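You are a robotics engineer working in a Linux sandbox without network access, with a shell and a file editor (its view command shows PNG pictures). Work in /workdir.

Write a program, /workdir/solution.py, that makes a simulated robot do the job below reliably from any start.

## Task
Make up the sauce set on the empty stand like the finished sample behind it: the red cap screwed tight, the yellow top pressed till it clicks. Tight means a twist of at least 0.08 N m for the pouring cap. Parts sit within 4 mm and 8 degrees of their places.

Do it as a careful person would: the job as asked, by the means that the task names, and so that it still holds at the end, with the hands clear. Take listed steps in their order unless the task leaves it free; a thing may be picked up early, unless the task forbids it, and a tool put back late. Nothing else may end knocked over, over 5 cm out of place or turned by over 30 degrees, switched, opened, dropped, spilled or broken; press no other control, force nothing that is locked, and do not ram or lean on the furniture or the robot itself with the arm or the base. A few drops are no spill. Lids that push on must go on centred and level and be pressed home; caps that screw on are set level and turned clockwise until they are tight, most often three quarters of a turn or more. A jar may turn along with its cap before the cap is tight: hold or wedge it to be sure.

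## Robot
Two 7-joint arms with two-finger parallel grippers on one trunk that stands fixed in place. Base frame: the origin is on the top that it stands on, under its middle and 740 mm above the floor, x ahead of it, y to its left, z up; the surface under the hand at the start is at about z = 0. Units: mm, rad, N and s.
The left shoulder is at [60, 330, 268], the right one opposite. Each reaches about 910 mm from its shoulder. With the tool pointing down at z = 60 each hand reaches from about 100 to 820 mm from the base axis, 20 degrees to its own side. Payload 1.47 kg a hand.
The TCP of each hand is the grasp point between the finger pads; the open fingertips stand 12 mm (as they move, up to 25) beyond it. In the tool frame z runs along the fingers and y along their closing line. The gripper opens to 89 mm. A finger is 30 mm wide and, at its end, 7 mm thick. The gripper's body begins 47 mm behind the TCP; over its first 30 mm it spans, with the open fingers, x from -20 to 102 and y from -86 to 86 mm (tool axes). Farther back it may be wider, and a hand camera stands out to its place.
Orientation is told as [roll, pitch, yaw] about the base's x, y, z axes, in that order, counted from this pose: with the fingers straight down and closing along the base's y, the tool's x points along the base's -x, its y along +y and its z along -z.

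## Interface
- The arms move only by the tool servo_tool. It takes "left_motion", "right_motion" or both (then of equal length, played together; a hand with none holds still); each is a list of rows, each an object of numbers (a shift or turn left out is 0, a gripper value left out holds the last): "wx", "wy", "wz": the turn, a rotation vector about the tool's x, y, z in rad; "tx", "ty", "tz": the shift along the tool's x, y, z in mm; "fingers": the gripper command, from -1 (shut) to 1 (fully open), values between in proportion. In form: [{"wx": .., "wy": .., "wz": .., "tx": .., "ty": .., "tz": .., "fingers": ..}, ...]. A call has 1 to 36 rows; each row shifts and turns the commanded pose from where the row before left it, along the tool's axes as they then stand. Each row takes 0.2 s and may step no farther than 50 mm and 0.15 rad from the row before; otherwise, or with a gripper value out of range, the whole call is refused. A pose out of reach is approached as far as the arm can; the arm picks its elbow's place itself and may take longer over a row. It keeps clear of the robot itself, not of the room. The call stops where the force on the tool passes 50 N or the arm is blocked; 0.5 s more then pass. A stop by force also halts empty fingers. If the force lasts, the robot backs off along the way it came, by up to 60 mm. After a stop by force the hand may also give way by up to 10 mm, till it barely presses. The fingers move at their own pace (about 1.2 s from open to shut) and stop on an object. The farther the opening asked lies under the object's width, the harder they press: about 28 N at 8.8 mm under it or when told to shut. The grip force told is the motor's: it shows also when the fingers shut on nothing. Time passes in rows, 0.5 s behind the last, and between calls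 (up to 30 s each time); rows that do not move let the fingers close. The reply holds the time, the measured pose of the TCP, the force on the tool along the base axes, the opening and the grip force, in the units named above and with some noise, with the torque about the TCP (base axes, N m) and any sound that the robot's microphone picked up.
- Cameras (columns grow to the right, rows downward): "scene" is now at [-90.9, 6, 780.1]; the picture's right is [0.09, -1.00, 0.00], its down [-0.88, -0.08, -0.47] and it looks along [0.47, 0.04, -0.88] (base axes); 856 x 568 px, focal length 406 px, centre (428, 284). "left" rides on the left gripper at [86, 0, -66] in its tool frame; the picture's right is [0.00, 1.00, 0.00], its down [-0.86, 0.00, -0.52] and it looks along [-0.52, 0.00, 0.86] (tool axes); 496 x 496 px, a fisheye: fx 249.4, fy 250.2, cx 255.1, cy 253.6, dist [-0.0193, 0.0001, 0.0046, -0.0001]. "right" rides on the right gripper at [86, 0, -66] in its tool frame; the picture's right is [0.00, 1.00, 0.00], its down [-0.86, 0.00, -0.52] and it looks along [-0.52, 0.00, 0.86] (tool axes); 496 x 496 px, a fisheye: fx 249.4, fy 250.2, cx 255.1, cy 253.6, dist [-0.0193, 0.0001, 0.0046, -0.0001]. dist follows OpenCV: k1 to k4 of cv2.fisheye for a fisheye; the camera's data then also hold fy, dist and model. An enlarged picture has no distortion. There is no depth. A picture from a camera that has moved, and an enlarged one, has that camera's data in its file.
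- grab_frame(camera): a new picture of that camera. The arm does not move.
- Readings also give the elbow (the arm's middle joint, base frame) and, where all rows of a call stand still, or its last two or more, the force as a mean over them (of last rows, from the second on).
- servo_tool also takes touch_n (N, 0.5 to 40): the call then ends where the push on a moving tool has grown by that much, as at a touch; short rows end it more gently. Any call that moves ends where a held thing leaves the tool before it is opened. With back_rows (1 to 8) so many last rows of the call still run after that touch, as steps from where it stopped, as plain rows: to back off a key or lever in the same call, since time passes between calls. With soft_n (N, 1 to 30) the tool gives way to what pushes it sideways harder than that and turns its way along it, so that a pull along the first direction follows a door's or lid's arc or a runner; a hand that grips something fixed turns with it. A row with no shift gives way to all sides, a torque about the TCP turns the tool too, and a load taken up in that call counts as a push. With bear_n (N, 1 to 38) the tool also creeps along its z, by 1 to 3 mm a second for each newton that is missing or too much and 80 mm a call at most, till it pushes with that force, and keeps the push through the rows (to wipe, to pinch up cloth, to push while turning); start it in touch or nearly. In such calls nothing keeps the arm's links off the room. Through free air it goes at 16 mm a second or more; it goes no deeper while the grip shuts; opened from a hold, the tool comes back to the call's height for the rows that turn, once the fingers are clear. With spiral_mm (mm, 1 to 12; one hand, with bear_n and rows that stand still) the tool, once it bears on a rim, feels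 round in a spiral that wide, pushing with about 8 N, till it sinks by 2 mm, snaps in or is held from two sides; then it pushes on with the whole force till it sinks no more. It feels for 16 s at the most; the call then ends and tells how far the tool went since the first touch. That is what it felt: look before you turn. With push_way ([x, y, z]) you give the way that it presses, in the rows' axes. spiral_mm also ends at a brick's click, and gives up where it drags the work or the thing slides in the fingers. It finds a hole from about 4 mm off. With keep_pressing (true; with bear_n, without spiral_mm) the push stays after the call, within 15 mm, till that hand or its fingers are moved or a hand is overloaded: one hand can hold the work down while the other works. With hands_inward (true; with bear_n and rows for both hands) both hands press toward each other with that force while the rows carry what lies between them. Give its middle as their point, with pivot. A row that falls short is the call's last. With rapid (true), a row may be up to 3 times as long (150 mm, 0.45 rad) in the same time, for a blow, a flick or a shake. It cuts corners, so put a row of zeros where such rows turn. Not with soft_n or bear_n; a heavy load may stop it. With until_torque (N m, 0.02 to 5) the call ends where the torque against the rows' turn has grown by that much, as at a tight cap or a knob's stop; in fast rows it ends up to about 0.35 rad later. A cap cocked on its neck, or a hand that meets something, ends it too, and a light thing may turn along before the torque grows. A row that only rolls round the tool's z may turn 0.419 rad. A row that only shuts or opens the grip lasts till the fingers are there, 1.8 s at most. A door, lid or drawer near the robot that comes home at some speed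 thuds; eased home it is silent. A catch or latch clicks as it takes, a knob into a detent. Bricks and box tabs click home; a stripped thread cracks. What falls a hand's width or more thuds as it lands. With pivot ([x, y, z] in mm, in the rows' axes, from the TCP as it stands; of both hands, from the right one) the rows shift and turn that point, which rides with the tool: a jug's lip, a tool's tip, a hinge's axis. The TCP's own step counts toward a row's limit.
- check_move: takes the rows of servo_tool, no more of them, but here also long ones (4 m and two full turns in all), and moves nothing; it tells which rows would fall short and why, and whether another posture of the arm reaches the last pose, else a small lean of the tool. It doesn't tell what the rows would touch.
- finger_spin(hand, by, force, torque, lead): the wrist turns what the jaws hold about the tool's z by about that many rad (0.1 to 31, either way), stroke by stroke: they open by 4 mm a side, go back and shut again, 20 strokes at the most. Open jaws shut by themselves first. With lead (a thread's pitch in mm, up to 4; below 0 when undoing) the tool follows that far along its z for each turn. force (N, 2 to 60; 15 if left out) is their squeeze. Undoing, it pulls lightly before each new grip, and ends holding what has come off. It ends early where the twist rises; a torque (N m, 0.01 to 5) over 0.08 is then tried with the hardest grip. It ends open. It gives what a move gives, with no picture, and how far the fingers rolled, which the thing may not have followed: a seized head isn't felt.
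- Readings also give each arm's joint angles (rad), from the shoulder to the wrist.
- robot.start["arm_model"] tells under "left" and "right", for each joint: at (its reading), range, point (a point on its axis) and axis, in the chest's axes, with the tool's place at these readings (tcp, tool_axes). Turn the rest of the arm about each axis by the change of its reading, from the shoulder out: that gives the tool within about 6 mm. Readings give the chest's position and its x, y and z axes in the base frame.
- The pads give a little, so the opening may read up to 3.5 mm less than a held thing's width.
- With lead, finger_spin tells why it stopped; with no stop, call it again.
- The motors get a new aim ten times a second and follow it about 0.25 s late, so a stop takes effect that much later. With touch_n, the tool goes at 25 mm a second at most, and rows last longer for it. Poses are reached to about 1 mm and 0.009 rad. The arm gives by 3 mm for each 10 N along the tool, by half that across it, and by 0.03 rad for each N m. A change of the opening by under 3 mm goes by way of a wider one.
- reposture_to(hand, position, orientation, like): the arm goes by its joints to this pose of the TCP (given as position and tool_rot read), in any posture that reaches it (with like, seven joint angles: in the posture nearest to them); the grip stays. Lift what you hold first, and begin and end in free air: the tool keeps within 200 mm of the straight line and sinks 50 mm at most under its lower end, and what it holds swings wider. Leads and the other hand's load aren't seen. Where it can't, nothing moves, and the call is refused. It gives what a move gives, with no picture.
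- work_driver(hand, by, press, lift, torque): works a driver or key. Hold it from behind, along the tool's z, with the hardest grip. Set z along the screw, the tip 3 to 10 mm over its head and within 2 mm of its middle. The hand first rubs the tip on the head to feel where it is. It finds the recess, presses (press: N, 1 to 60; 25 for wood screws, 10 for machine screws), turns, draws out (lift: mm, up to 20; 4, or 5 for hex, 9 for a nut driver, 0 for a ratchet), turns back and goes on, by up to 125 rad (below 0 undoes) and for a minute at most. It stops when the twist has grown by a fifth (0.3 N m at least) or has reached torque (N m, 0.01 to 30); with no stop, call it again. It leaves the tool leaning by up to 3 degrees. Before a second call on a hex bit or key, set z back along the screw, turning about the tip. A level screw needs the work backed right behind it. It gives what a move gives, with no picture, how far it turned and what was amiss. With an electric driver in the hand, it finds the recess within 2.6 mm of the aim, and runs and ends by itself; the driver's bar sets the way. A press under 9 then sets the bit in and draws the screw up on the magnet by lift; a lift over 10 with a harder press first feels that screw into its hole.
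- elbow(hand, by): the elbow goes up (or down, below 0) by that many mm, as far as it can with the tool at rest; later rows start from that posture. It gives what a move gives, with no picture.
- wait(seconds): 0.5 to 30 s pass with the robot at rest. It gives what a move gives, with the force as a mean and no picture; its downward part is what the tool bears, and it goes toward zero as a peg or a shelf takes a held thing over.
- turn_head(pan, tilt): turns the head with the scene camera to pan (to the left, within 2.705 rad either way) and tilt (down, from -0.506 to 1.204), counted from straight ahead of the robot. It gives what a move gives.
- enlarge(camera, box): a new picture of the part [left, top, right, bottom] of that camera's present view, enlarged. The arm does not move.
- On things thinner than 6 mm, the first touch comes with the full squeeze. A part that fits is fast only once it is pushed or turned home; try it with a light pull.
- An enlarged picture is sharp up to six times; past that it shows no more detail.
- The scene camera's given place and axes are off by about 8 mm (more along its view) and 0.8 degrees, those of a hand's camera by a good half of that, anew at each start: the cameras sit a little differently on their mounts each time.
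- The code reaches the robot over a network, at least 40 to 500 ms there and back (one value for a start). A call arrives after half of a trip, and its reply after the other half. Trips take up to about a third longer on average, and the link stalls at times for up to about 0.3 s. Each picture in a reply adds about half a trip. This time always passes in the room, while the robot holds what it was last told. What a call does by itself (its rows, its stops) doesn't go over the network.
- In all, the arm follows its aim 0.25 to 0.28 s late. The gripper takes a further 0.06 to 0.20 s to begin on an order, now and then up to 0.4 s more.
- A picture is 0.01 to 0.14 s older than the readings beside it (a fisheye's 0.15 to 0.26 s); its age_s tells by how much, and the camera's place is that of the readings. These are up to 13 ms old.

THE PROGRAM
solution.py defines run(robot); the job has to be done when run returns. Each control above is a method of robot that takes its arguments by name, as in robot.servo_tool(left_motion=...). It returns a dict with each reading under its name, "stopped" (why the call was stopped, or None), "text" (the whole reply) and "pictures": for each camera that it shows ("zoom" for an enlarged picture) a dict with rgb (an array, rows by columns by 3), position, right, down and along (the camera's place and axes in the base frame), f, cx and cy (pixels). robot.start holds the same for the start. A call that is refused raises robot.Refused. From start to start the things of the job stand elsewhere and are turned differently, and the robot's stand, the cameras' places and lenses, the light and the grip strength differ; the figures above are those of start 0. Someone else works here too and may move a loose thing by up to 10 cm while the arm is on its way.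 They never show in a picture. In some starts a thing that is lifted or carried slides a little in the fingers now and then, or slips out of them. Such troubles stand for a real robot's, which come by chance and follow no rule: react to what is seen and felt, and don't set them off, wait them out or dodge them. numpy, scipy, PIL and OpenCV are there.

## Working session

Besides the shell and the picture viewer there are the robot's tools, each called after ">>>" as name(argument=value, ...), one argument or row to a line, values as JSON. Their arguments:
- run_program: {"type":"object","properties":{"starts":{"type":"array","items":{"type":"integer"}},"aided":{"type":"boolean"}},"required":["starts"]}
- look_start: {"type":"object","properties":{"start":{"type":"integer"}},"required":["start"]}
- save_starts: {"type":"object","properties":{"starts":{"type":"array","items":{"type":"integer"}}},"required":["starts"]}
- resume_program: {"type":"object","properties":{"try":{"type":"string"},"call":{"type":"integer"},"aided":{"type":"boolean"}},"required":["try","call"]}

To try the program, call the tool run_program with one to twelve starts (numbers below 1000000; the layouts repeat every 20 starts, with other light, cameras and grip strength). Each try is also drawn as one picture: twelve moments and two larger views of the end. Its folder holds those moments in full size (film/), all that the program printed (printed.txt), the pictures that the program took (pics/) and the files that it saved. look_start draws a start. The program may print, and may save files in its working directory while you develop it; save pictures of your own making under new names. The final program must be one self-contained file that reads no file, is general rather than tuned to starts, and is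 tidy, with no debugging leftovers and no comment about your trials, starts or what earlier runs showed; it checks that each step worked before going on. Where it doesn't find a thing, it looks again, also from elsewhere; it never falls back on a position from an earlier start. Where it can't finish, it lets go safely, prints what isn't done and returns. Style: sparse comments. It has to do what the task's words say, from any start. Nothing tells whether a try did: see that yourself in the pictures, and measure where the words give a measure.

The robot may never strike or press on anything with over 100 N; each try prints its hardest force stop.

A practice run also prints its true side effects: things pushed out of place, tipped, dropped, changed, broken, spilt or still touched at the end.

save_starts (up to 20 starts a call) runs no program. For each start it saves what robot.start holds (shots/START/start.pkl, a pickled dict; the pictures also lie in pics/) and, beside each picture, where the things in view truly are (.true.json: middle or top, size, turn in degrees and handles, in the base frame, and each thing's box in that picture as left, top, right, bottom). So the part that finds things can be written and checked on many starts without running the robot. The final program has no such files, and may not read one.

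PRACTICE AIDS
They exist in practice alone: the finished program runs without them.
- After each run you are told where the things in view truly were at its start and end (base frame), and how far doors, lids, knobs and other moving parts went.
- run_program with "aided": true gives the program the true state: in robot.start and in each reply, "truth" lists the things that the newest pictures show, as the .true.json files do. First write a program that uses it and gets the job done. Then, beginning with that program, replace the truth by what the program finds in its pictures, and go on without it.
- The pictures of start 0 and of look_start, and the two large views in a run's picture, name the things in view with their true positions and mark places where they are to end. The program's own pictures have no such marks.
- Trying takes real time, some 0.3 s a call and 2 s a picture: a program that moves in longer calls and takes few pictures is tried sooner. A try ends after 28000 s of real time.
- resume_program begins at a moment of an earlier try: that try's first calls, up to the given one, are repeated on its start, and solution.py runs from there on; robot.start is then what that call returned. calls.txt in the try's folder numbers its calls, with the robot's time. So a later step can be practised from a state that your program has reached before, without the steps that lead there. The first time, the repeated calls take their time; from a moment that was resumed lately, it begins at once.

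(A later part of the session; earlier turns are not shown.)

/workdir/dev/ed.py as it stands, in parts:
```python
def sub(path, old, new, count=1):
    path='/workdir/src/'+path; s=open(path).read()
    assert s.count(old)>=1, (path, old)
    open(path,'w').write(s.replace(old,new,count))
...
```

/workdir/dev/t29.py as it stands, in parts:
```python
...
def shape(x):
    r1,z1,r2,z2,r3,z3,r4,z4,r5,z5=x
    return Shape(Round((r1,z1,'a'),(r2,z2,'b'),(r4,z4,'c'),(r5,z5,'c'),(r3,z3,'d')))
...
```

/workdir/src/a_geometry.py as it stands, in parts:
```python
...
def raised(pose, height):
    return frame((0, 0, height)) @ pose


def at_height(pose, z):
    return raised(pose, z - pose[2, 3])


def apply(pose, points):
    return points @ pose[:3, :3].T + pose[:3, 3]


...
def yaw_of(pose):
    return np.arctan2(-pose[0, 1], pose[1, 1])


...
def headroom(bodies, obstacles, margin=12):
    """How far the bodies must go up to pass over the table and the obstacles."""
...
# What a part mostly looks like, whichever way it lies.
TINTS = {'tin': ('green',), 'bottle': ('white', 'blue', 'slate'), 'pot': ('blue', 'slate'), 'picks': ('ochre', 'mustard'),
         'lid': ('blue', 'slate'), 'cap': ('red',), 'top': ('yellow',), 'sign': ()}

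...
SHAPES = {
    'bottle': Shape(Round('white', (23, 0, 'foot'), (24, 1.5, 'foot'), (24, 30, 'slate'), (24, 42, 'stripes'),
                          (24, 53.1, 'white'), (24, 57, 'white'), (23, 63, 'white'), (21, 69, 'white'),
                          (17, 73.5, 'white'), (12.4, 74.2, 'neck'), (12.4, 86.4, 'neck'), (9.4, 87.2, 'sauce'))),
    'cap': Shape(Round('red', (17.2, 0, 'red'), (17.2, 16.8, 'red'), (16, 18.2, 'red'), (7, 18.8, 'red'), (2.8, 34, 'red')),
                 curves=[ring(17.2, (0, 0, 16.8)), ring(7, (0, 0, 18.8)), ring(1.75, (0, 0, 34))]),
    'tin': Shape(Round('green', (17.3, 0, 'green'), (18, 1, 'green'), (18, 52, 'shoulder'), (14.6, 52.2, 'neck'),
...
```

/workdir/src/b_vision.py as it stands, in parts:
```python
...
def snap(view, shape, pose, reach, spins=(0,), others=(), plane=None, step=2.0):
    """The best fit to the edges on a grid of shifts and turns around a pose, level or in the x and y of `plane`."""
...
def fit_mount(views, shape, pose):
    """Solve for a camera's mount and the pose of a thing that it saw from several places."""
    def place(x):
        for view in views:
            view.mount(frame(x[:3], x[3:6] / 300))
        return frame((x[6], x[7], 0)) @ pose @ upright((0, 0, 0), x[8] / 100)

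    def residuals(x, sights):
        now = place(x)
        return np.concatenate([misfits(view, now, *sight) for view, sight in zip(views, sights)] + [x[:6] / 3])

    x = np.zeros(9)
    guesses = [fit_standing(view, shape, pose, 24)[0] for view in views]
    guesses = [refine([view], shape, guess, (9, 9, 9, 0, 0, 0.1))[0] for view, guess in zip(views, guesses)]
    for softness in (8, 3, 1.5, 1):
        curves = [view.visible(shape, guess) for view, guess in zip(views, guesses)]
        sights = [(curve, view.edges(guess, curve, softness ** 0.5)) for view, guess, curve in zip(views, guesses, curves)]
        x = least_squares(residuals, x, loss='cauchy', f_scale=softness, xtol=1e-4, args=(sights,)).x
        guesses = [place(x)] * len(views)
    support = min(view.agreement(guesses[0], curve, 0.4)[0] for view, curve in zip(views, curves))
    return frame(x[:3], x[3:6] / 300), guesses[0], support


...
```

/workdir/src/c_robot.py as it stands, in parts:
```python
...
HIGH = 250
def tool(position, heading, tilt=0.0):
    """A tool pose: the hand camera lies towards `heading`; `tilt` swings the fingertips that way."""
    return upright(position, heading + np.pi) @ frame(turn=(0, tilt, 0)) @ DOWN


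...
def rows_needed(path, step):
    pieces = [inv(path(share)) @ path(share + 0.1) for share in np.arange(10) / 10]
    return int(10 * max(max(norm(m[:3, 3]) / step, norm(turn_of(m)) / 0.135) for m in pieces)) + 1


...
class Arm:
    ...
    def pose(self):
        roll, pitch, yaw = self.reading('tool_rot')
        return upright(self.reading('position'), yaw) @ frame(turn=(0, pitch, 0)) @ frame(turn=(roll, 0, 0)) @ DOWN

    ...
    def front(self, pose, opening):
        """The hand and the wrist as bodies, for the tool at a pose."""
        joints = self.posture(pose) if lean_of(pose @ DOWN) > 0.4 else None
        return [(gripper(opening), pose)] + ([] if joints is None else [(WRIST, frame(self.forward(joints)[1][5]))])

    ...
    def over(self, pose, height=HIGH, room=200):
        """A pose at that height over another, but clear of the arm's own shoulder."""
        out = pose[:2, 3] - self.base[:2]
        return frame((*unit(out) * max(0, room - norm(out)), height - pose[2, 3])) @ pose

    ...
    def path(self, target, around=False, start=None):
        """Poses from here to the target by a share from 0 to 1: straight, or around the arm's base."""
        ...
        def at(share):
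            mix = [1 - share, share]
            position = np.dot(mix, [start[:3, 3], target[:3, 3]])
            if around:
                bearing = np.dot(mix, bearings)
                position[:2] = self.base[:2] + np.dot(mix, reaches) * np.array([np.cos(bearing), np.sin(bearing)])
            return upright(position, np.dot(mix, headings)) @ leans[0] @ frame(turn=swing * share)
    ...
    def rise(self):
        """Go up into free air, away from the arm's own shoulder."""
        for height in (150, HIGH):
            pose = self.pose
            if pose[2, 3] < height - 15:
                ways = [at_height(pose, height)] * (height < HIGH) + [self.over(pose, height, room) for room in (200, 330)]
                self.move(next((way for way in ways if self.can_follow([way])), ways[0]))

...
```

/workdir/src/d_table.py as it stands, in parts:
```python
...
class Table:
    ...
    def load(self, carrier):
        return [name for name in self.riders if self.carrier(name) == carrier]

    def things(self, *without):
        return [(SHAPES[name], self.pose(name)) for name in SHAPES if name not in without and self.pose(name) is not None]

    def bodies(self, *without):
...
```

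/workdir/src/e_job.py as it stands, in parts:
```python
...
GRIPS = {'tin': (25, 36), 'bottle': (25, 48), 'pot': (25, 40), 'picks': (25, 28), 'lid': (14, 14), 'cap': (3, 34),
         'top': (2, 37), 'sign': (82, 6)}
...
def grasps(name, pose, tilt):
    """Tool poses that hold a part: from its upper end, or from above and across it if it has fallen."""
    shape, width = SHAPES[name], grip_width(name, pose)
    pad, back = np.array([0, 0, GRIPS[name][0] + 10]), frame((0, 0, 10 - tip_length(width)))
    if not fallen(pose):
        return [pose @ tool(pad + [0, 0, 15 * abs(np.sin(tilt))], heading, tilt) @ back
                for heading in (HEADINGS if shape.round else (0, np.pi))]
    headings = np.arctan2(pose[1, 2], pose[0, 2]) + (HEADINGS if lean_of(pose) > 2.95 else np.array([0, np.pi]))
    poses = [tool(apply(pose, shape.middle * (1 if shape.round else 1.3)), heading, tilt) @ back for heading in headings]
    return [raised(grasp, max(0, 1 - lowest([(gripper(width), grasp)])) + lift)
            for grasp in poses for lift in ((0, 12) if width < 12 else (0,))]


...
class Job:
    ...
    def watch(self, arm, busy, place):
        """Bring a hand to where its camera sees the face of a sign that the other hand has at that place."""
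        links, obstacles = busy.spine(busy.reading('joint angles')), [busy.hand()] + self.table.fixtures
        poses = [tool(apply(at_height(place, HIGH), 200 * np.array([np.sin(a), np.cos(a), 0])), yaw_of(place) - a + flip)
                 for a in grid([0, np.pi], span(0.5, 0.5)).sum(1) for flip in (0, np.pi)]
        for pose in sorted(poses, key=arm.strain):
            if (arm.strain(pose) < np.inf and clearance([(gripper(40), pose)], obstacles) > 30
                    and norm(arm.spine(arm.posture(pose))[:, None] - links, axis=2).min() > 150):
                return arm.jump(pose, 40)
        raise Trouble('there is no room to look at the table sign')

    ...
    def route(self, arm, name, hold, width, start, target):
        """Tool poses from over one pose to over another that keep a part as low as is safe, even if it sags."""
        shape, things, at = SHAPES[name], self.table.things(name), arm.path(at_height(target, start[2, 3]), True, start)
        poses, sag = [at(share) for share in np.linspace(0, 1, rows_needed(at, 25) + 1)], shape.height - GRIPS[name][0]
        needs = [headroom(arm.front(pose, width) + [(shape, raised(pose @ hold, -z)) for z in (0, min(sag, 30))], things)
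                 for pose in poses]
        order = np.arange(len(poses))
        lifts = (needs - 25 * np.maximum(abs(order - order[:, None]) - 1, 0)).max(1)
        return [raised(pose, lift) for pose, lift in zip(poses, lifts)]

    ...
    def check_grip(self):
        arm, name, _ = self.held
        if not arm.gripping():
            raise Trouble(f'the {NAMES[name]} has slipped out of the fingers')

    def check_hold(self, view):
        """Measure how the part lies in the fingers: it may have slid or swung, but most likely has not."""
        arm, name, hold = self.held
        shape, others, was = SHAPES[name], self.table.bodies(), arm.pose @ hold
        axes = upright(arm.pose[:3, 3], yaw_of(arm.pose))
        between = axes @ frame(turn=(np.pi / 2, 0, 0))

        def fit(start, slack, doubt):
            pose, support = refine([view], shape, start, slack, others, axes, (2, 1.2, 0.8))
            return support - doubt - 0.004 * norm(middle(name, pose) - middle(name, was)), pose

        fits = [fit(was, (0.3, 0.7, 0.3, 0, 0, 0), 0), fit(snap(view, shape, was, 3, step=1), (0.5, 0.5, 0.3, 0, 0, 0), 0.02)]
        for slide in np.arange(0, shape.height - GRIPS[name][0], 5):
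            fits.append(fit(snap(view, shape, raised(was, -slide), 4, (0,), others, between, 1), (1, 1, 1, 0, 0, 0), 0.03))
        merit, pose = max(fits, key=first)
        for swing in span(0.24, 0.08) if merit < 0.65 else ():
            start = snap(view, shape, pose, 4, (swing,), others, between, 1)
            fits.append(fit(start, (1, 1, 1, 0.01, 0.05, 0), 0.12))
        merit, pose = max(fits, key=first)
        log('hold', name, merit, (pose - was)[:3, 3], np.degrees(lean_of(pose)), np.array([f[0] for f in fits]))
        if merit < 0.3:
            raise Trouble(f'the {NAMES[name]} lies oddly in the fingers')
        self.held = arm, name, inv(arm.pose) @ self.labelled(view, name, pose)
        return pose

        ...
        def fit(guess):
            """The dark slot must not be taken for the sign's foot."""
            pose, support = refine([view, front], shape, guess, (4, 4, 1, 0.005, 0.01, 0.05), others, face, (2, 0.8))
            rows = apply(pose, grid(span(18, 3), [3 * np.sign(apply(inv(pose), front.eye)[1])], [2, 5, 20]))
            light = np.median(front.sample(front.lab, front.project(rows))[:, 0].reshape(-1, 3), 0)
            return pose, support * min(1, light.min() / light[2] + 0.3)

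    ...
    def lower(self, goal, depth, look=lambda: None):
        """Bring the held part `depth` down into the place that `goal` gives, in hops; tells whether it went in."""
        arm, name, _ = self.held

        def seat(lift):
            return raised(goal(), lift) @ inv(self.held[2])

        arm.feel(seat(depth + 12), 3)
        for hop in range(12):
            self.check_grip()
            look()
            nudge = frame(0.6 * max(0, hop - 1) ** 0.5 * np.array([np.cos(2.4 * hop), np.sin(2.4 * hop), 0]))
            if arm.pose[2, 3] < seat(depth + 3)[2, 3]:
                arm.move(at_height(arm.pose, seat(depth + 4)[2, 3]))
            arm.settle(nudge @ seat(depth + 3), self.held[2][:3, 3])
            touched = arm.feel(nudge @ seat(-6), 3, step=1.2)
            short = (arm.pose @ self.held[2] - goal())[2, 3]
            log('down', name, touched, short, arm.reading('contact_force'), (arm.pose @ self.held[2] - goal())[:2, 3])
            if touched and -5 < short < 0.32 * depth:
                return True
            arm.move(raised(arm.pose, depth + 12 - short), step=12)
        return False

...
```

```bash
cd /workdir && python3 - <<'E'
import sys; sys.path.insert(0,'dev')
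from ed import *
sub('a_geometry.py', """'pot': ('blue', 'slate'), 'picks': ('ochre', 'mustard'),
         'lid':""", """'pot': ('blue', 'slate'),
         'picks': ('ochre', 'mustard'), 'lid':""")
sub('a_geometry.py', "(7, 18.8, 'red'), (2.8, 34, 'red')),", "(7, 18.8, 'red'),\n                       (2.8, 34, 'red')),")
sub('b_vision.py', "softness ** 0.5)) for view, guess, curve in", "softness ** 0.5))\n                  for view, guess, curve in")
sub('c_robot.py', "ways = [at_height(pose, height)] * (height < HIGH) + [self.over(pose, height, room) for room in (200, 330)]", "ways = [at_height(pose, height)] if height < HIGH else []\n                ways += [self.over(pose, height, room) for room in (200, 330)]")
sub('d_table.py', "for name in SHAPES if name not in without and self.pose(name) is not None]", "for name in SHAPES\n                if name not in without and self.pose(name) is not None]")
sub('e_job.py', "    poses = [tool(apply(pose, shape.middle * (1 if shape.round else 1.3)), heading, tilt) @ back for heading in headings]", "    centre = apply(pose, shape.middle * (1 if shape.round else 1.3))\n    poses = [tool(centre, heading, tilt) @ back for heading in headings]")
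sub('e_job.py', """        poses = [tool(apply(at_height(place, HIGH), 200 * np.array([np.sin(a), np.cos(a), 0])), yaw_of(place) - a + flip)
""", """        above = at_height(place, HIGH)
        poses = [tool(apply(above, 200 * np.array([np.sin(a), np.cos(a), 0])), yaw_of(place) - a + flip)
""")
sub('e_job.py', """        poses, sag = [at(share) for share in np.linspace(0, 1, rows_needed(at, 25) + 1)], shape.height - GRIPS[name][0]
        needs = [headroom(arm.front(pose, width) + [(shape, raised(pose @ hold, -z)) for z in (0, min(sag, 30))], things)
""", """        poses = [at(share) for share in np.linspace(0, 1, rows_needed(at, 25) + 1)]
        sag = min(shape.height - GRIPS[name][0], 30)
        needs = [headroom(arm.front(pose, width) + [(shape, raised(pose @ hold, -z)) for z in (0, sag)], things)
""")
sub('e_job.py', "fits = [fit(was, (0.3, 0.7, 0.3, 0, 0, 0), 0), fit(snap(", "fits = [fit(was, (0.3, 0.7, 0.3, 0, 0, 0), 0),\n                fit(snap(")
sub('e_job.py', "            fits.append(fit(snap(view, shape, raised(was, -slide), 4, (0,), others, between, 1), (1, 1, 1, 0, 0, 0), 0.03))", "            start = snap(view, shape, raised(was, -slide), 4, (0,), others, between, 1)\n            fits.append(fit(start, (1, 1, 1, 0, 0, 0), 0.03))")
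sub('e_job.py', """        arm, name, _ = self.held

        def seat(lift):""", """        arm = self.held[0]

        def seat(lift):""")
sub('e_job.py', "log('down', name,", "log('down', self.held[1],")
E
sh dev/final.sh; awk 'length>120 {print FILENAME": "FNR": "length}' solution.py; md5sum solution.py; cp solution.py dev/final_v1.py
```

```text
1770 solution.py
1c4f73ad1417549bf77d8261acfe5434  solution.py
```

>>> run_program(
  starts=[112,113,114,115,116,117,118,119,120,121,122,123],
)

```text
start 112: the program ran to its end; ended at 791 s after 426 calls; force stops 0; side effects: none; picture: runs/033_start112/film.png
truly, at the start (base frame, mm): sauce stand middle [354.0, -31.0, 15.0], turned -83.0 degrees; sauce bottle middle [175.0, -237.0, 44.0], turned -13.0 degrees; spice tin middle [129.0, -20.0, 31.0], turned -102.0 degrees; mustard pot middle [361.0, -234.0, 23.0], turned 129.0 degrees; toothpick pot middle [430.0, 170.0, 33.0], turned 63.0 degrees; table number sign middle [300.0, 280.0, 66.0], turned -121.0 degrees; mustard pot lid middle [176.0, 248.0, 14.0], turned -175.0 degrees; pouring cap middle [186.0, 111.0, 17.0], turned -92.0 degrees; shaker top middle [248.0, -323.0, 7.0], turned -138.0 degrees; sample pouring cap middle [564.0, 62.0, 101.0], turned -90.0 degrees; sample sauce bottle middle [564.0, 62.0, 54.0], turned -90.0 degrees; sample shaker top middle [564.0, -6.0, 69.0], turned 0.0 degrees; sign holder middle [300.0, 280.0, 12.0], turned -121.0 degrees; sample spice tin middle [564.0, -6.0, 41.0], turned 0.0 degrees; sample toothpick pot middle [564.0, -130.0, 43.0], turned -90.0 degrees; sample mustard pot lid middle [564.0, -70.0, 63.0], turned -90.0 degrees
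truly, at the end (base frame, mm): sauce stand middle [354.0, -31.0, 15.0], turned -83.0 degrees; sauce bottle middle [327.0, 57.0, 54.0], turned 22.0 degrees; spice tin middle [336.0, -9.0, 41.0], turned 6.0 degrees; mustard pot middle [342.0, -72.0, 33.0], turned -30.0 degrees; toothpick pot middle [350.0, -134.0, 43.0], turned -110.0 degrees; table number sign middle [387.0, -27.0, 68.0], turned -83.0 degrees; mustard pot lid middle [343.0, -73.0, 63.0], turned 163.0 degrees; pouring cap middle [327.0, 57.0, 101.0], turned 4.0 degrees; shaker top middle [336.0, -9.0, 69.0], turned 142.0 degrees; sign holder middle [300.0, 280.0, 12.0], turned -121.0 degrees
The sauce set is made up.

start 113: the program ran to its end; ended at 637 s after 400 calls; force stops 0; side effects: none; picture: runs/033_start113/film.png
truly, at the start (base frame, mm): sauce stand middle [300.0, -30.0, 15.0], turned -90.0 degrees; sauce bottle middle [428.0, -308.0, 44.0], turned 40.0 degrees; spice tin middle [170.0, -93.0, 31.0], turned -55.0 degrees; mustard pot middle [285.0, -216.0, 23.0], turned 40.0 degrees; toothpick pot middle [348.0, -254.0, 33.0], turned -13.0 degrees; table number sign middle [290.0, 272.0, 66.0], turned -89.0 degrees; mustard pot lid middle [517.0, 180.0, 14.0], turned 55.0 degrees; pouring cap middle [145.0, 101.0, 17.0], turned 85.0 degrees; shaker top middle [238.0, -384.0, 7.0], turned 175.0 degrees; sample pouring cap middle [564.0, 62.0, 101.0], turned -90.0 degrees; sample shaker top middle [564.0, -6.0, 69.0], turned 0.0 degrees; sample sauce bottle middle [564.0, 62.0, 54.0], turned -90.0 degrees; sample spice tin middle [564.0, -6.0, 41.0], turned 0.0 degrees; sample mustard pot lid middle [564.0, -70.0, 63.0], turned -90.0 degrees; sample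 card middle [580.0, -280.0, 35.0], turned -90.0 degrees; sample table number sign middle [614.0, -30.0, 68.0], turned -90.0 degrees
truly, at the end (base frame, mm): sauce stand middle [300.0, -30.0, 15.0], turned -90.0 degrees; sauce bottle middle [285.0, 61.0, 54.0], turned 174.0 degrees; spice tin middle [285.0, -5.0, 41.0], turned 1.0 degrees; mustard pot middle [284.0, -70.0, 33.0], turned -157.0 degrees; toothpick pot middle [284.0, -130.0, 43.0], turned -57.0 degrees; table number sign middle [334.0, -31.0, 68.0], turned 91.0 degrees; mustard pot lid middle [284.0, -70.0, 63.0], turned -125.0 degrees; pouring cap middle [285.0, 61.0, 101.0], turned 175.0 degrees; shaker top middle [285.0, -5.0, 69.0], turned -77.0 degrees
The sauce set is made up.

start 114: the program ran to its end; ended at 863 s after 414 calls; force stops 0; side effects: none; picture: runs/033_start114/film.png
truly, at the start (base frame, mm): sauce stand middle [289.0, 65.0, 15.0], turned -91.0 degrees; sauce bottle middle [265.0, -176.0, 44.0], turned -22.0 degrees; spice tin middle [137.0, 204.0, 31.0], turned -148.0 degrees; mustard pot middle [412.0, 3.0, 23.0], turned -170.0 degrees; toothpick pot middle [477.0, -85.0, 33.0], turned -161.0 degrees; table number sign middle [351.0, 367.0, 66.0], turned -127.0 degrees; mustard pot lid middle [161.0, 68.0, 14.0], turned 148.0 degrees; pouring cap middle [356.0, 249.0, 17.0], turned 52.0 degrees; shaker top middle [251.0, -269.0, 7.0], turned 4.0 degrees; sample pouring cap middle [564.0, 162.0, 101.0], turned -90.0 degrees; sample sauce bottle middle [564.0, 162.0, 54.0], turned -90.0 degrees; sample shaker top middle [564.0, 94.0, 69.0], turned 0.0 degrees; sample spice tin middle [564.0, 94.0, 41.0], turned 0.0 degrees; sample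 card middle [580.0, -180.0, 35.0], turned -90.0 degrees; sample table number sign middle [614.0, 70.0, 68.0], turned -90.0 degrees; sample mustard pot lid middle [564.0, 30.0, 63.0], turned -90.0 degrees
truly, at the end (base frame, mm): sauce stand middle [289.0, 65.0, 15.0], turned -91.0 degrees; sauce bottle middle [274.0, 157.0, 54.0], turned -138.0 degrees; spice tin middle [274.0, 88.0, 41.0], turned 180.0 degrees; mustard pot middle [272.0, 24.0, 33.0], turned 114.0 degrees; toothpick pot middle [271.0, -35.0, 43.0], turned -87.0 degrees; table number sign middle [323.0, 64.0, 68.0], turned 89.0 degrees; mustard pot lid middle [272.0, 25.0, 63.0], turned 87.0 degrees; pouring cap middle [274.0, 157.0, 101.0], turned -100.0 degrees; shaker top middle [274.0, 88.0, 69.0], turned 78.0 degrees; sign holder middle [351.0, 367.0, 12.0], turned -127.0 degrees; divider middle [90.0, -890.0, 36.0], turned -90.0 degrees; divider holder middle [90.0, -890.0, 11.0], turned -90.0 degrees
The sauce set is made up.

start 115: the program ran to its end; ended at 791 s after 452 calls; force stops 0; side effects: none; picture: runs/033_start115/film.png
truly, at the start (base frame, mm): sauce stand middle [308.0, -91.0, 15.0], turned -91.0 degrees; sauce bottle middle [200.0, -24.0, 44.0], turned 158.0 degrees; spice tin middle [293.0, 200.0, 31.0], turned 145.0 degrees; mustard pot middle [482.0, -223.0, 23.0], turned -166.0 degrees; toothpick pot middle [475.0, 47.0, 33.0], turned 82.0 degrees; table number sign middle [400.0, 117.0, 66.0], turned -65.0 degrees; mustard pot lid middle [405.0, -86.0, 14.0], turned -3.0 degrees; pouring cap middle [180.0, 55.0, 17.0], turned 13.0 degrees; shaker top middle [216.0, -201.0, 7.0], turned 94.0 degrees; sample pouring cap middle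 [564.0, 12.0, 101.0], turned -90.0 degrees; sign holder middle [400.0, 117.0, 12.0], turned -65.0 degrees; sample mustard pot lid middle [564.0, -120.0, 63.0], turned -90.0 degrees; sample toothpick pot middle [564.0, -180.0, 43.0], turned -90.0 degrees; sample sauce bottle middle [564.0, 12.0, 54.0], turned -90.0 degrees; sample shaker top middle [564.0, -56.0, 69.0], turned 0.0 degrees; sample mustard pot middle [564.0, -120.0, 33.0], turned -90.0 degrees
truly, at the end (base frame, mm): sauce stand middle [306.0, -92.0, 15.0], turned -91.0 degrees; sauce bottle middle [291.0, -1.0, 54.0], turned -84.0 degrees; spice tin middle [292.0, -67.0, 41.0], turned 179.0 degrees; mustard pot middle [291.0, -132.0, 33.0], turned -77.0 degrees; toothpick pot middle [288.0, -192.0, 43.0], turned 156.0 degrees; table number sign middle [340.0, -91.0, 68.0], turned -91.0 degrees; mustard pot lid middle [291.0, -133.0, 63.0], turned 83.0 degrees; pouring cap middle [291.0, -1.0, 101.0], turned -95.0 degrees; shaker top middle [292.0, -67.0, 69.0], turned -162.0 degrees
Trouble: the yellow top is not where it was.
The sauce set is made up.

start 116: the program ran to its end; ended at 623 s after 420 calls; force stops 0; side effects: none; picture: runs/033_start116/film.png
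truly, at the start (base frame, mm): sauce stand middle [286.0, 48.0, 15.0], turned -100.0 degrees; sauce bottle middle [482.0, -89.0, 44.0], turned 11.0 degrees; spice tin middle [424.0, 108.0, 31.0], turned 154.0 degrees; mustard pot middle [400.0, 29.0, 23.0], turned -8.0 degrees; toothpick pot middle [91.0, -14.0, 33.0], turned -32.0 degrees; table number sign middle [299.0, 383.0, 66.0], turned -92.0 degrees; mustard pot lid middle [424.0, 425.0, 14.0], turned -14.0 degrees; pouring cap middle [288.0, 269.0, 17.0], turned 98.0 degrees; shaker top middle [317.0, -143.0, 7.0], turned -128.0 degrees; sample pouring cap middle [564.0, 162.0, 101.0], turned -90.0 degrees; sign holder middle [299.0, 383.0, 12.0], turned -92.0 degrees; sample sauce bottle middle [564.0, 162.0, 54.0], turned -90.0 degrees; sample shaker top middle [564.0, 94.0, 69.0], turned 0.0 degrees; sample spice tin middle [564.0, 94.0, 41.0], turned 0.0 degrees; sample mustard pot lid middle [564.0, 30.0, 63.0], turned -90.0 degrees; sample table number sign middle [614.0, 70.0, 68.0], turned -90.0 degrees
truly, at the end (base frame, mm): sauce stand middle [284.0, 48.0, 15.0], turned -100.0 degrees; sauce bottle middle [283.0, 142.0, 54.0], turned -90.0 degrees; spice tin middle [274.0, 75.0, 41.0], turned -11.0 degrees; mustard pot middle [261.0, 11.0, 33.0], turned -93.0 degrees; toothpick pot middle [250.0, -48.0, 43.0], turned 33.0 degrees; table number sign middle [318.0, 42.0, 68.0], turned -99.0 degrees; mustard pot lid middle [260.0, 12.0, 63.0], turned 156.0 degrees; pouring cap middle [283.0, 142.0, 101.0], turned -48.0 degrees; shaker top middle [274.0, 75.0, 69.0], turned -146.0 degrees; sign holder middle [299.0, 383.0, 12.0], turned -92.0 degrees; divider middle [90.0, -890.0, 36.0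], turned -90.0 degrees; divider holder middle [90.0, -890.0, 11.0], turned -90.0 degrees
The sauce set is made up.

start 117: the program ran to its end; ended at 842 s after 465 calls; force stops 0; side effects: none; picture: runs/033_start117/film.png
truly, at the start (base frame, mm): sauce stand middle [292.0, 40.0, 15.0], turned -87.0 degrees; sauce bottle middle [133.0, -128.0, 44.0], turned -73.0 degrees; spice tin middle [148.0, 214.0, 31.0], turned -176.0 degrees; mustard pot middle [483.0, 43.0, 23.0], turned -77.0 degrees; toothpick pot middle [402.0, -93.0, 33.0], turned -92.0 degrees; table number sign middle [334.0, 415.0, 66.0], turned -79.0 degrees; mustard pot lid middle [421.0, 137.0, 14.0], turned -61.0 degrees; pouring cap middle [269.0, 287.0, 17.0], turned 11.0 degrees; shaker top middle [207.0, -178.0, 7.0], turned 169.0 degrees; sample pouring cap middle [564.0, 162.0, 101.0], turned -90.0 degrees; sample card middle [580.0, -180.0, 35.0], turned -90.0 degrees; sample toothpick pot middle [564.0, -30.0, 43.0], turned -90.0 degrees; sample sauce bottle middle [564.0, 162.0, 54.0], turned -90.0 degrees; sample shaker top middle [564.0, 94.0, 69.0], turned 0.0 degrees; sample mustard pot lid middle [564.0, 30.0, 63.0], turned -90.0 degrees; sample mustard pot middle [564.0, 30.0, 33.0], turned -90.0 degrees
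truly, at the end (base frame, mm): sauce stand middle [292.0, 39.0, 15.0], turned -88.0 degrees; sauce bottle middle [273.0, 130.0, 54.0], turned 24.0 degrees; spice tin middle [275.0, 62.0, 41.0], turned -178.0 degrees; mustard pot middle [278.0, -1.0, 33.0], turned -143.0 degrees; toothpick pot middle [281.0, -61.0, 43.0], turned 0.0 degrees; table number sign middle [326.0, 41.0, 68.0], turned -88.0 degrees; mustard pot lid middle [278.0, -2.0, 63.0], turned 1.0 degrees; pouring cap middle [273.0, 130.0, 101.0], turned -63.0 degrees; shaker top middle [275.0, 62.0, 69.0], turned -131.0 degrees; sign holder middle [334.0, 415.0, 12.0], turned -79.0 degrees; divider middle [90.0, -890.0, 36.0], turned -90.0 degrees; divider holder middle [90.0, -890.0, 11.0], turned -90.0 degrees
Trouble: the spice tin has slipped out of the fingers.
Trouble: the spice tin has slipped out of the fingers.
The sauce set is made up.

start 118: the program ran to its end; ended at 896 s after 509 calls; force stops 0; side effects: none; picture: runs/033_start118/film.png
truly, at the start (base frame, mm): sauce stand middle [267.0, -12.0, 15.0], turned -91.0 degrees; sauce bottle middle [125.0, -157.0, 44.0], turned -87.0 degrees; spice tin middle [105.0, 80.0, 31.0], turned 50.0 degrees; mustard pot middle [300.0, -198.0, 23.0], turned 54.0 degrees; toothpick pot middle [88.0, -39.0, 33.0], turned 23.0 degrees; table number sign middle [287.0, 346.0, 66.0], turned -76.0 degrees; mustard pot lid middle [324.0, 184.0, 14.0], turned -161.0 degrees; pouring cap middle [130.0, 173.0, 17.0], turned -63.0 degrees; shaker top middle [406.0, -199.0, 7.0], turned -102.0 degrees; sample toothpick pot middle [514.0, -80.0, 43.0], turned -90.0 degrees; sample mustard pot lid middle [514.0, -20.0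, 63.0], turned -90.0 degrees; sample card middle [530.0, -230.0, 35.0], turned -90.0 degrees; sample mustard pot middle [514.0, -20.0, 33.0], turned -90.0 degrees; sample shaker top middle [514.0, 44.0, 69.0], turned 0.0 degrees; sample pouring cap middle [514.0, 112.0, 101.0], turned -90.0 degrees; sample table number sign middle [564.0, 20.0, 68.0], turned -90.0 degrees
truly, at the end (base frame, mm): sauce stand middle [267.0, -12.0, 15.0], turned -91.0 degrees; sauce bottle middle [251.0, 81.0, 54.0], turned -74.0 degrees; spice tin middle [251.0, 11.0, 41.0], turned 0.0 degrees; mustard pot middle [250.0, -52.0, 33.0], turned 53.0 degrees; toothpick pot middle [249.0, -112.0, 43.0], turned 143.0 degrees; table number sign middle [300.0, -13.0, 68.0], turned -90.0 degrees; mustard pot lid middle [251.0, -51.0, 63.0], turned 33.0 degrees; pouring cap middle [251.0, 81.0, 101.0], turned -50.0 degrees; shaker top middle [251.0, 11.0, 69.0], turned -146.0 degrees; sign holder middle [286.0, 346.0, 12.0], turned -75.0 degrees
The sauce set is made up.

start 119: the program ran to its end; ended at 715 s after 444 calls; force stops 0; side effects: none; picture: runs/033_start119/film.png
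truly, at the start (base frame, mm): sauce stand middle [279.0, -71.0, 15.0], turned -89.0 degrees; sauce bottle middle [430.0, -154.0, 44.0], turned 149.0 degrees; spice tin middle [174.0, -42.0, 31.0], turned -160.0 degrees; mustard pot middle [323.0, -265.0, 23.0], turned 165.0 degrees; toothpick pot middle [421.0, 56.0, 33.0], turned 47.0 degrees; table number sign middle [307.0, 257.0, 66.0], turned -93.0 degrees; mustard pot lid middle [197.0, 163.0, 14.0], turned -17.0 degrees; pouring cap middle [265.0, 170.0, 17.0], turned 119.0 degrees; shaker top middle [186.0, -224.0, 7.0], turned -108.0 degrees; sample pouring cap middle [564.0, 62.0, 101.0], turned -90.0 degrees; sample sauce bottle middle [564.0, 62.0, 54.0], turned -90.0 degrees; sample shaker top middle [564.0, -6.0, 69.0], turned 0.0 degrees; sample spice tin middle [564.0, -6.0, 41.0], turned 0.0 degrees; sample table number sign middle [614.0, -30.0, 68.0], turned -90.0 degrees; sample mustard pot lid middle [564.0, -70.0, 63.0], turned -90.0 degrees; sign holder middle [307.0, 257.0, 12.0], turned -93.0 degrees
truly, at the end (base frame, mm): sauce stand middle [279.0, -71.0, 15.0], turned -89.0 degrees; sauce bottle middle [261.0, 21.0, 54.0], turned -91.0 degrees; spice tin middle [261.0, -47.0, 41.0], turned 1.0 degrees; mustard pot middle [262.0, -112.0, 33.0], turned 88.0 degrees; toothpick pot middle [263.0, -171.0, 43.0], turned 47.0 degrees; table number sign middle [313.0, -71.0, 68.0], turned 91.0 degrees; mustard pot lid middle [263.0, -112.0, 63.0], turned -107.0 degrees; pouring cap middle [261.0, 21.0, 101.0], turned -61.0 degrees; shaker top middle [261.0, -47.0, 69.0], turned -17.0 degrees
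Trouble: the mustard pot is not where it was.
The sauce set is made up.

start 120: the program ran to its end; ended at 687 s after 434 calls; force stops 0; side effects: none; picture: runs/033_start120/film.png
truly, at the start (base frame, mm): sauce stand middle [340.0, 87.0, 15.0], turned -84.0 degrees; sauce bottle middle [260.0, -216.0, 44.0], turned 34.0 degrees; spice tin middle [353.0, 323.0, 31.0], turned 80.0 degrees; mustard pot middle [434.0, -171.0, 23.0], turned -32.0 degrees; toothpick pot middle [469.0, 266.0, 33.0], turned -18.0 degrees; table number sign middle [261.0, 344.0, 66.0], turned -68.0 degrees; mustard pot lid middle [476.0, 98.0, 14.0], turned -76.0 degrees; pouring cap middle [213.0, 164.0, 17.0], turned -40.0 degrees; shaker top middle [178.0, -215.0, 7.0], turned 169.0 degrees; sample mustard pot lid middle [564.0, 30.0, 63.0], turned -90.0 degrees; sample toothpick pot middle [564.0, -30.0, 43.0], turned -90.0 degrees; sample pouring cap middle [564.0, 162.0, 101.0], turned -90.0 degrees; sample shaker top middle [564.0, 94.0, 69.0], turned 0.0 degrees; sample mustard pot middle [564.0, 30.0, 33.0], turned -90.0 degrees; sample spice tin middle [564.0, 94.0, 41.0], turned 0.0 degrees; sample table number sign middle [614.0, 70.0, 68.0], turned -90.0 degrees
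truly, at the end (base frame, mm): sauce stand middle [340.0, 87.0, 15.0], turned -83.0 degrees; sauce bottle middle [313.0, 176.0, 54.0], turned 130.0 degrees; spice tin middle [321.0, 109.0, 41.0], turned 7.0 degrees; mustard pot middle [329.0, 45.0, 33.0], turned -72.0 degrees; toothpick pot middle [337.0, -15.0, 43.0], turned -11.0 degrees; table number sign middle [374.0, 91.0, 68.0], turned -83.0 degrees; mustard pot lid middle [328.0, 44.0, 63.0], turned -160.0 degrees; pouring cap middle [313.0, 176.0, 101.0], turned 40.0 degrees; shaker top middle [321.0, 109.0, 69.0], turned 56.0 degrees; sign holder middle [261.0, 344.0, 12.0], turned -68.0 degrees; divider middle [90.0, -890.0, 36.0], turned -90.0 degrees; divider holder middle [90.0, -890.0, 11.0], turned -90.0 degrees
The sauce set is made up.

start 121: the program ran to its end; ended at 843 s after 434 calls; force stops 0; side effects: none; picture: runs/033_start121/film.png
truly, at the start (base frame, mm): sauce stand middle [289.0, 34.0, 15.0], turned -104.0 degrees; sauce bottle middle [408.0, -193.0, 44.0], turned -84.0 degrees; spice tin middle [430.0, 351.0, 31.0], turned 158.0 degrees; mustard pot middle [196.0, -164.0, 23.0], turned 95.0 degrees; toothpick pot middle [457.0, 149.0, 33.0], turned -32.0 degrees; table number sign middle [271.0, 356.0, 66.0], turned -87.0 degrees; mustard pot lid middle [430.0, 27.0, 14.0], turned -66.0 degrees; pouring cap middle [279.0, 250.0, 17.0], turned -61.0 degrees; shaker top middle [292.0, -254.0, 7.0], turned 59.0 degrees; sample pouring cap middle [564.0, 112.0, 101.0], turned -90.0 degrees; sample toothpick pot middle [564.0, -80.0, 43.0], turned -90.0 degrees; sample mustard pot lid middle [564.0, -20.0, 63.0], turned -90.0 degrees; sample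 sauce bottle middle [564.0, 112.0, 54.0], turned -90.0 degrees; sample shaker top middle [564.0, 44.0, 69.0], turned 0.0 degrees; sample mustard pot middle [564.0, -20.0, 33.0], turned -90.0 degrees; sample card middle [580.0, -230.0, 35.0], turned -90.0 degrees
truly, at the end (base frame, mm): sauce stand middle [289.0, 34.0, 15.0], turned -104.0 degrees; sauce bottle middle [295.0, 127.0, 54.0], turned -54.0 degrees; spice tin middle [280.0, 60.0, 41.0], turned 166.0 degrees; mustard pot middle [263.0, 0.0, 33.0], turned 141.0 degrees; toothpick pot middle [250.0, -59.0, 43.0], turned -165.0 degrees; table number sign middle [322.0, 25.0, 68.0], turned 75.0 degrees; mustard pot lid middle [263.0, 0.0, 63.0], turned -65.0 degrees; pouring cap middle [295.0, 127.0, 101.0], turned -46.0 degrees; shaker top middle [280.0, 60.0, 69.0], turned -119.0 degrees; sign holder middle [271.0, 356.0, 12.0], turned -87.0 degrees
The sauce set is made up.

start 122: the program ran to its end; ended at 763 s after 409 calls; force stops 0; side effects: none; picture: runs/033_start122/film.png
truly, at the start (base frame, mm): sauce stand middle [295.0, -21.0, 15.0], turned -93.0 degrees; sauce bottle middle [202.0, -413.0, 44.0], turned 149.0 degrees; spice tin middle [422.0, 93.0, 31.0], turned -5.0 degrees; mustard pot middle [151.0, -128.0, 23.0], turned 119.0 degrees; toothpick pot middle [400.0, 14.0, 33.0], turned -11.0 degrees; table number sign middle [293.0, 282.0, 66.0], turned -93.0 degrees; mustard pot lid middle [329.0, -247.0, 14.0], turned -160.0 degrees; pouring cap middle [192.0, 195.0, 17.0], turned -161.0 degrees; shaker top middle [201.0, -257.0, 7.0], turned -92.0 degrees; sample pouring cap middle [564.0, 62.0, 101.0], turned -90.0 degrees; sample shaker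 top middle [564.0, -6.0, 69.0], turned 0.0 degrees; sample sauce bottle middle [564.0, 62.0, 54.0], turned -90.0 degrees; sample toothpick pot middle [564.0, -130.0, 43.0], turned -90.0 degrees; sample card middle [580.0, -280.0, 35.0], turned -90.0 degrees; sample spice tin middle [564.0, -6.0, 41.0], turned 0.0 degrees; sample mustard pot lid middle [564.0, -70.0, 63.0], turned -90.0 degrees
truly, at the end (base frame, mm): sauce stand middle [295.0, -19.0, 15.0], turned -93.0 degrees; sauce bottle middle [283.0, 74.0, 54.0], turned -98.0 degrees; spice tin middle [281.0, 5.0, 41.0], turned 178.0 degrees; mustard pot middle [277.0, -59.0, 33.0], turned 41.0 degrees; toothpick pot middle [274.0, -118.0, 43.0], turned 76.0 degrees; table number sign middle [328.0, -22.0, 68.0], turned 87.0 degrees; mustard pot lid middle [277.0, -58.0, 63.0], turned -149.0 degrees; pouring cap middle [283.0, 74.0, 101.0], turned 151.0 degrees; shaker top middle [281.0, 5.0, 69.0], turned 158.0 degrees; sign holder middle [293.0, 282.0, 12.0], turned -93.0 degrees
Trouble: the spice tin is not where it was.
The sauce set is made up.

start 123: the program ran to its end; ended at 788 s after 434 calls; force stops 0; side effects: none; picture: runs/033_start123/film.png
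truly, at the start (base frame, mm): sauce stand middle [301.0, -46.0, 15.0], turned -90.0 degrees; sauce bottle middle [168.0, -244.0, 44.0], turned 84.0 degrees; spice tin middle [132.0, 66.0, 31.0], turned 23.0 degrees; mustard pot middle [456.0, -111.0, 23.0], turned -95.0 degrees; toothpick pot middle [385.0, 19.0, 33.0], turned -168.0 degrees; table number sign middle [271.0, 279.0, 66.0], turned -93.0 degrees; mustard pot lid middle [441.0, 189.0, 14.0], turned -161.0 degrees; pouring cap middle [312.0, 127.0, 17.0], turned -136.0 degrees; shaker top middle [420.0, -229.0, 7.0], turned -53.0 degrees; sample toothpick pot middle [564.0, -130.0, 43.0], turned -90.0 degrees; sample mustard pot lid middle [564.0, -70.0, 63.0], turned -90.0 degrees; sample mustard pot middle [564.0, -70.0, 33.0], turned -90.0 degrees; sample shaker top middle [564.0, -6.0, 69.0], turned 0.0 degrees; sample card middle [580.0, -280.0, 35.0], turned -90.0 degrees; sample pouring cap middle [564.0, 62.0, 101.0], turned -90.0 degrees; sample table number sign middle [614.0, -30.0, 68.0], turned -90.0 degrees
truly, at the end (base frame, mm): sauce stand middle [301.0, -46.0, 15.0], turned -90.0 degrees; sauce bottle middle [284.0, 46.0, 54.0], turned 129.0 degrees; spice tin middle [286.0, -22.0, 41.0], turned 0.0 degrees; mustard pot middle [286.0, -86.0, 33.0], turned -166.0 degrees; toothpick pot middle [286.0, -146.0, 43.0], turned -78.0 degrees; table number sign middle [335.0, -46.0, 68.0], turned 92.0 degrees; mustard pot lid middle [286.0, -86.0, 63.0], turned 95.0 degrees; pouring cap middle [284.0, 46.0, 101.0], turned 49.0 degrees; shaker top middle [286.0, -22.0, 69.0], turned 84.0 degrees; sign holder middle [271.0, 279.0, 12.0], turned -93.0 degrees
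Trouble: the mustard pot is not where it was.
The sauce set is made up.
```

View /workdir/runs/033_start113/film.png

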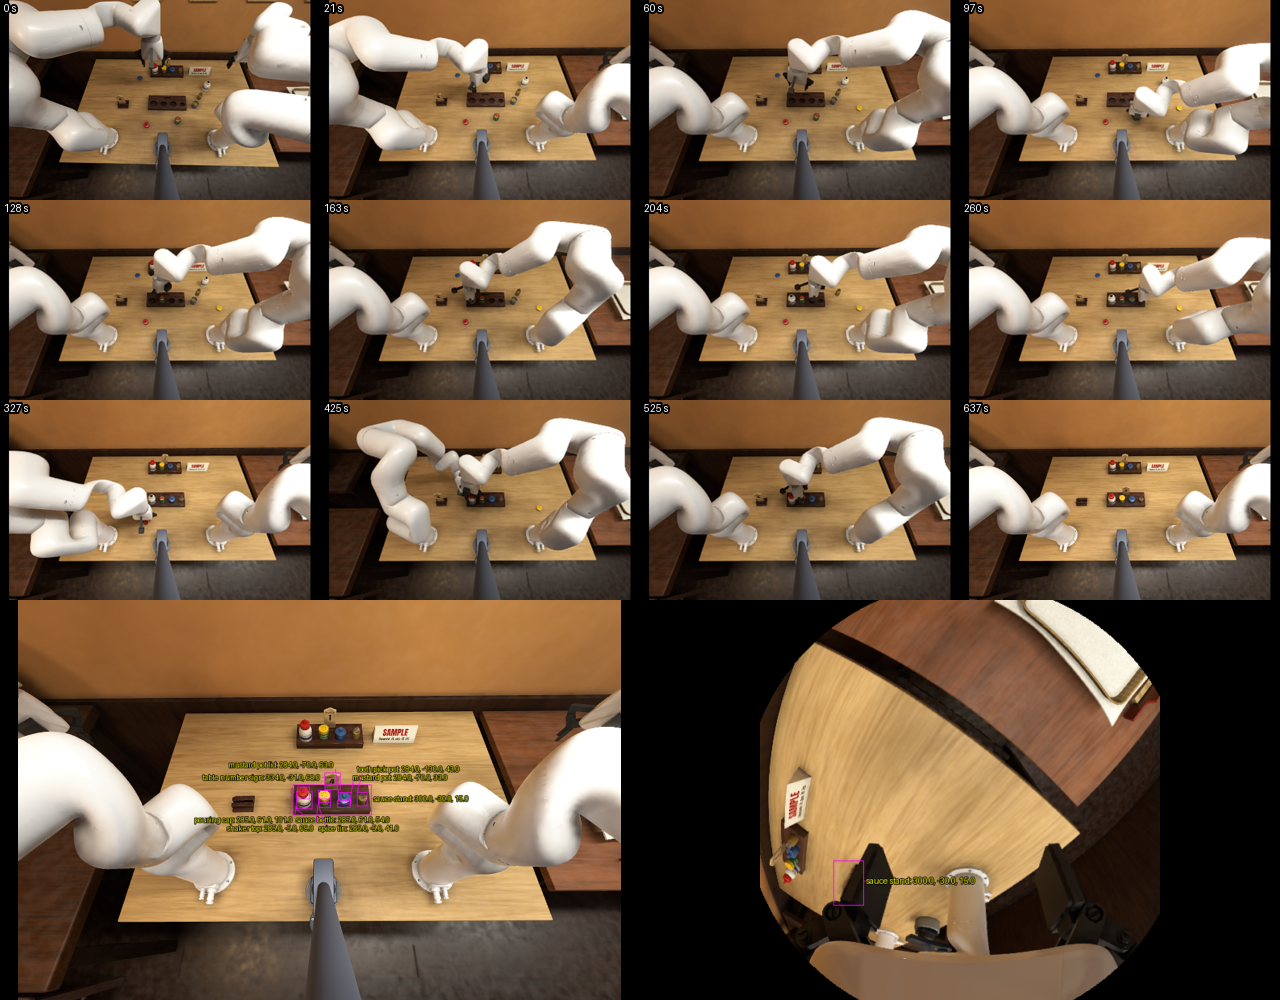

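```bash
cd /workdir && ls runs/033_start113 runs/033_start113/film; ls runs/033_start113/pics | tail -20; cat runs/033_start113/printed.txt; tail -5 runs/033_start113/calls.txt | cut -c1-300
```

```text
runs/033_start113:
calls.txt
film
film.png
pics
printed.txt
solution.py

runs/033_start113/film:
00_0s.png
01_21s.png
02_60s.png
03_97s.png
04_128s.png
05_163s.png
06_204s.png
07_260s.png
08_327s.png
09_425s.png
10_525s.png
11_637s.png
418_zoom.json
418_zoom.png
419_zoom.json
419_zoom.png
425_zoom.json
425_zoom.png
426_zoom.json
426_zoom.png
433_right.json
433_right.png
435_zoom.json
435_zoom.png
437_right.json
437_right.png
439_zoom.json
439_zoom.png
441_right.json
441_right.png
443_zoom.json
443_zoom.png
The sauce set is made up.
396 630.5 s reposture_to
397 630.6 s grab_frame
398 632.2 s servo_tool
399 632.4 s enlarge
400 636.7 s reposture_to
```

```bash
cd /workdir && python3 - <<'E'
import json,glob,cv2,numpy as np
ims=[]
for s in (112,113,114,120):
    fs=[f for f in sorted(glob.glob(f'runs/033_start{s}/pics/*_zoom.json')) if json.load(open(f))['position'][2]>700]
    for f in (fs[0],fs[-1]):
        im=cv2.imread(f[:-5]+'.png'); im=cv2.resize(im,(700,465)); cv2.putText(im,f[9:],(5,18),0,.6,(255,255,255),2); ims.append(im)
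cv2.imwrite('dev/m.png',np.vstack([np.hstack(ims[i:i+2]) for i in (0,2)]))
E
```

```text
(no output)
```

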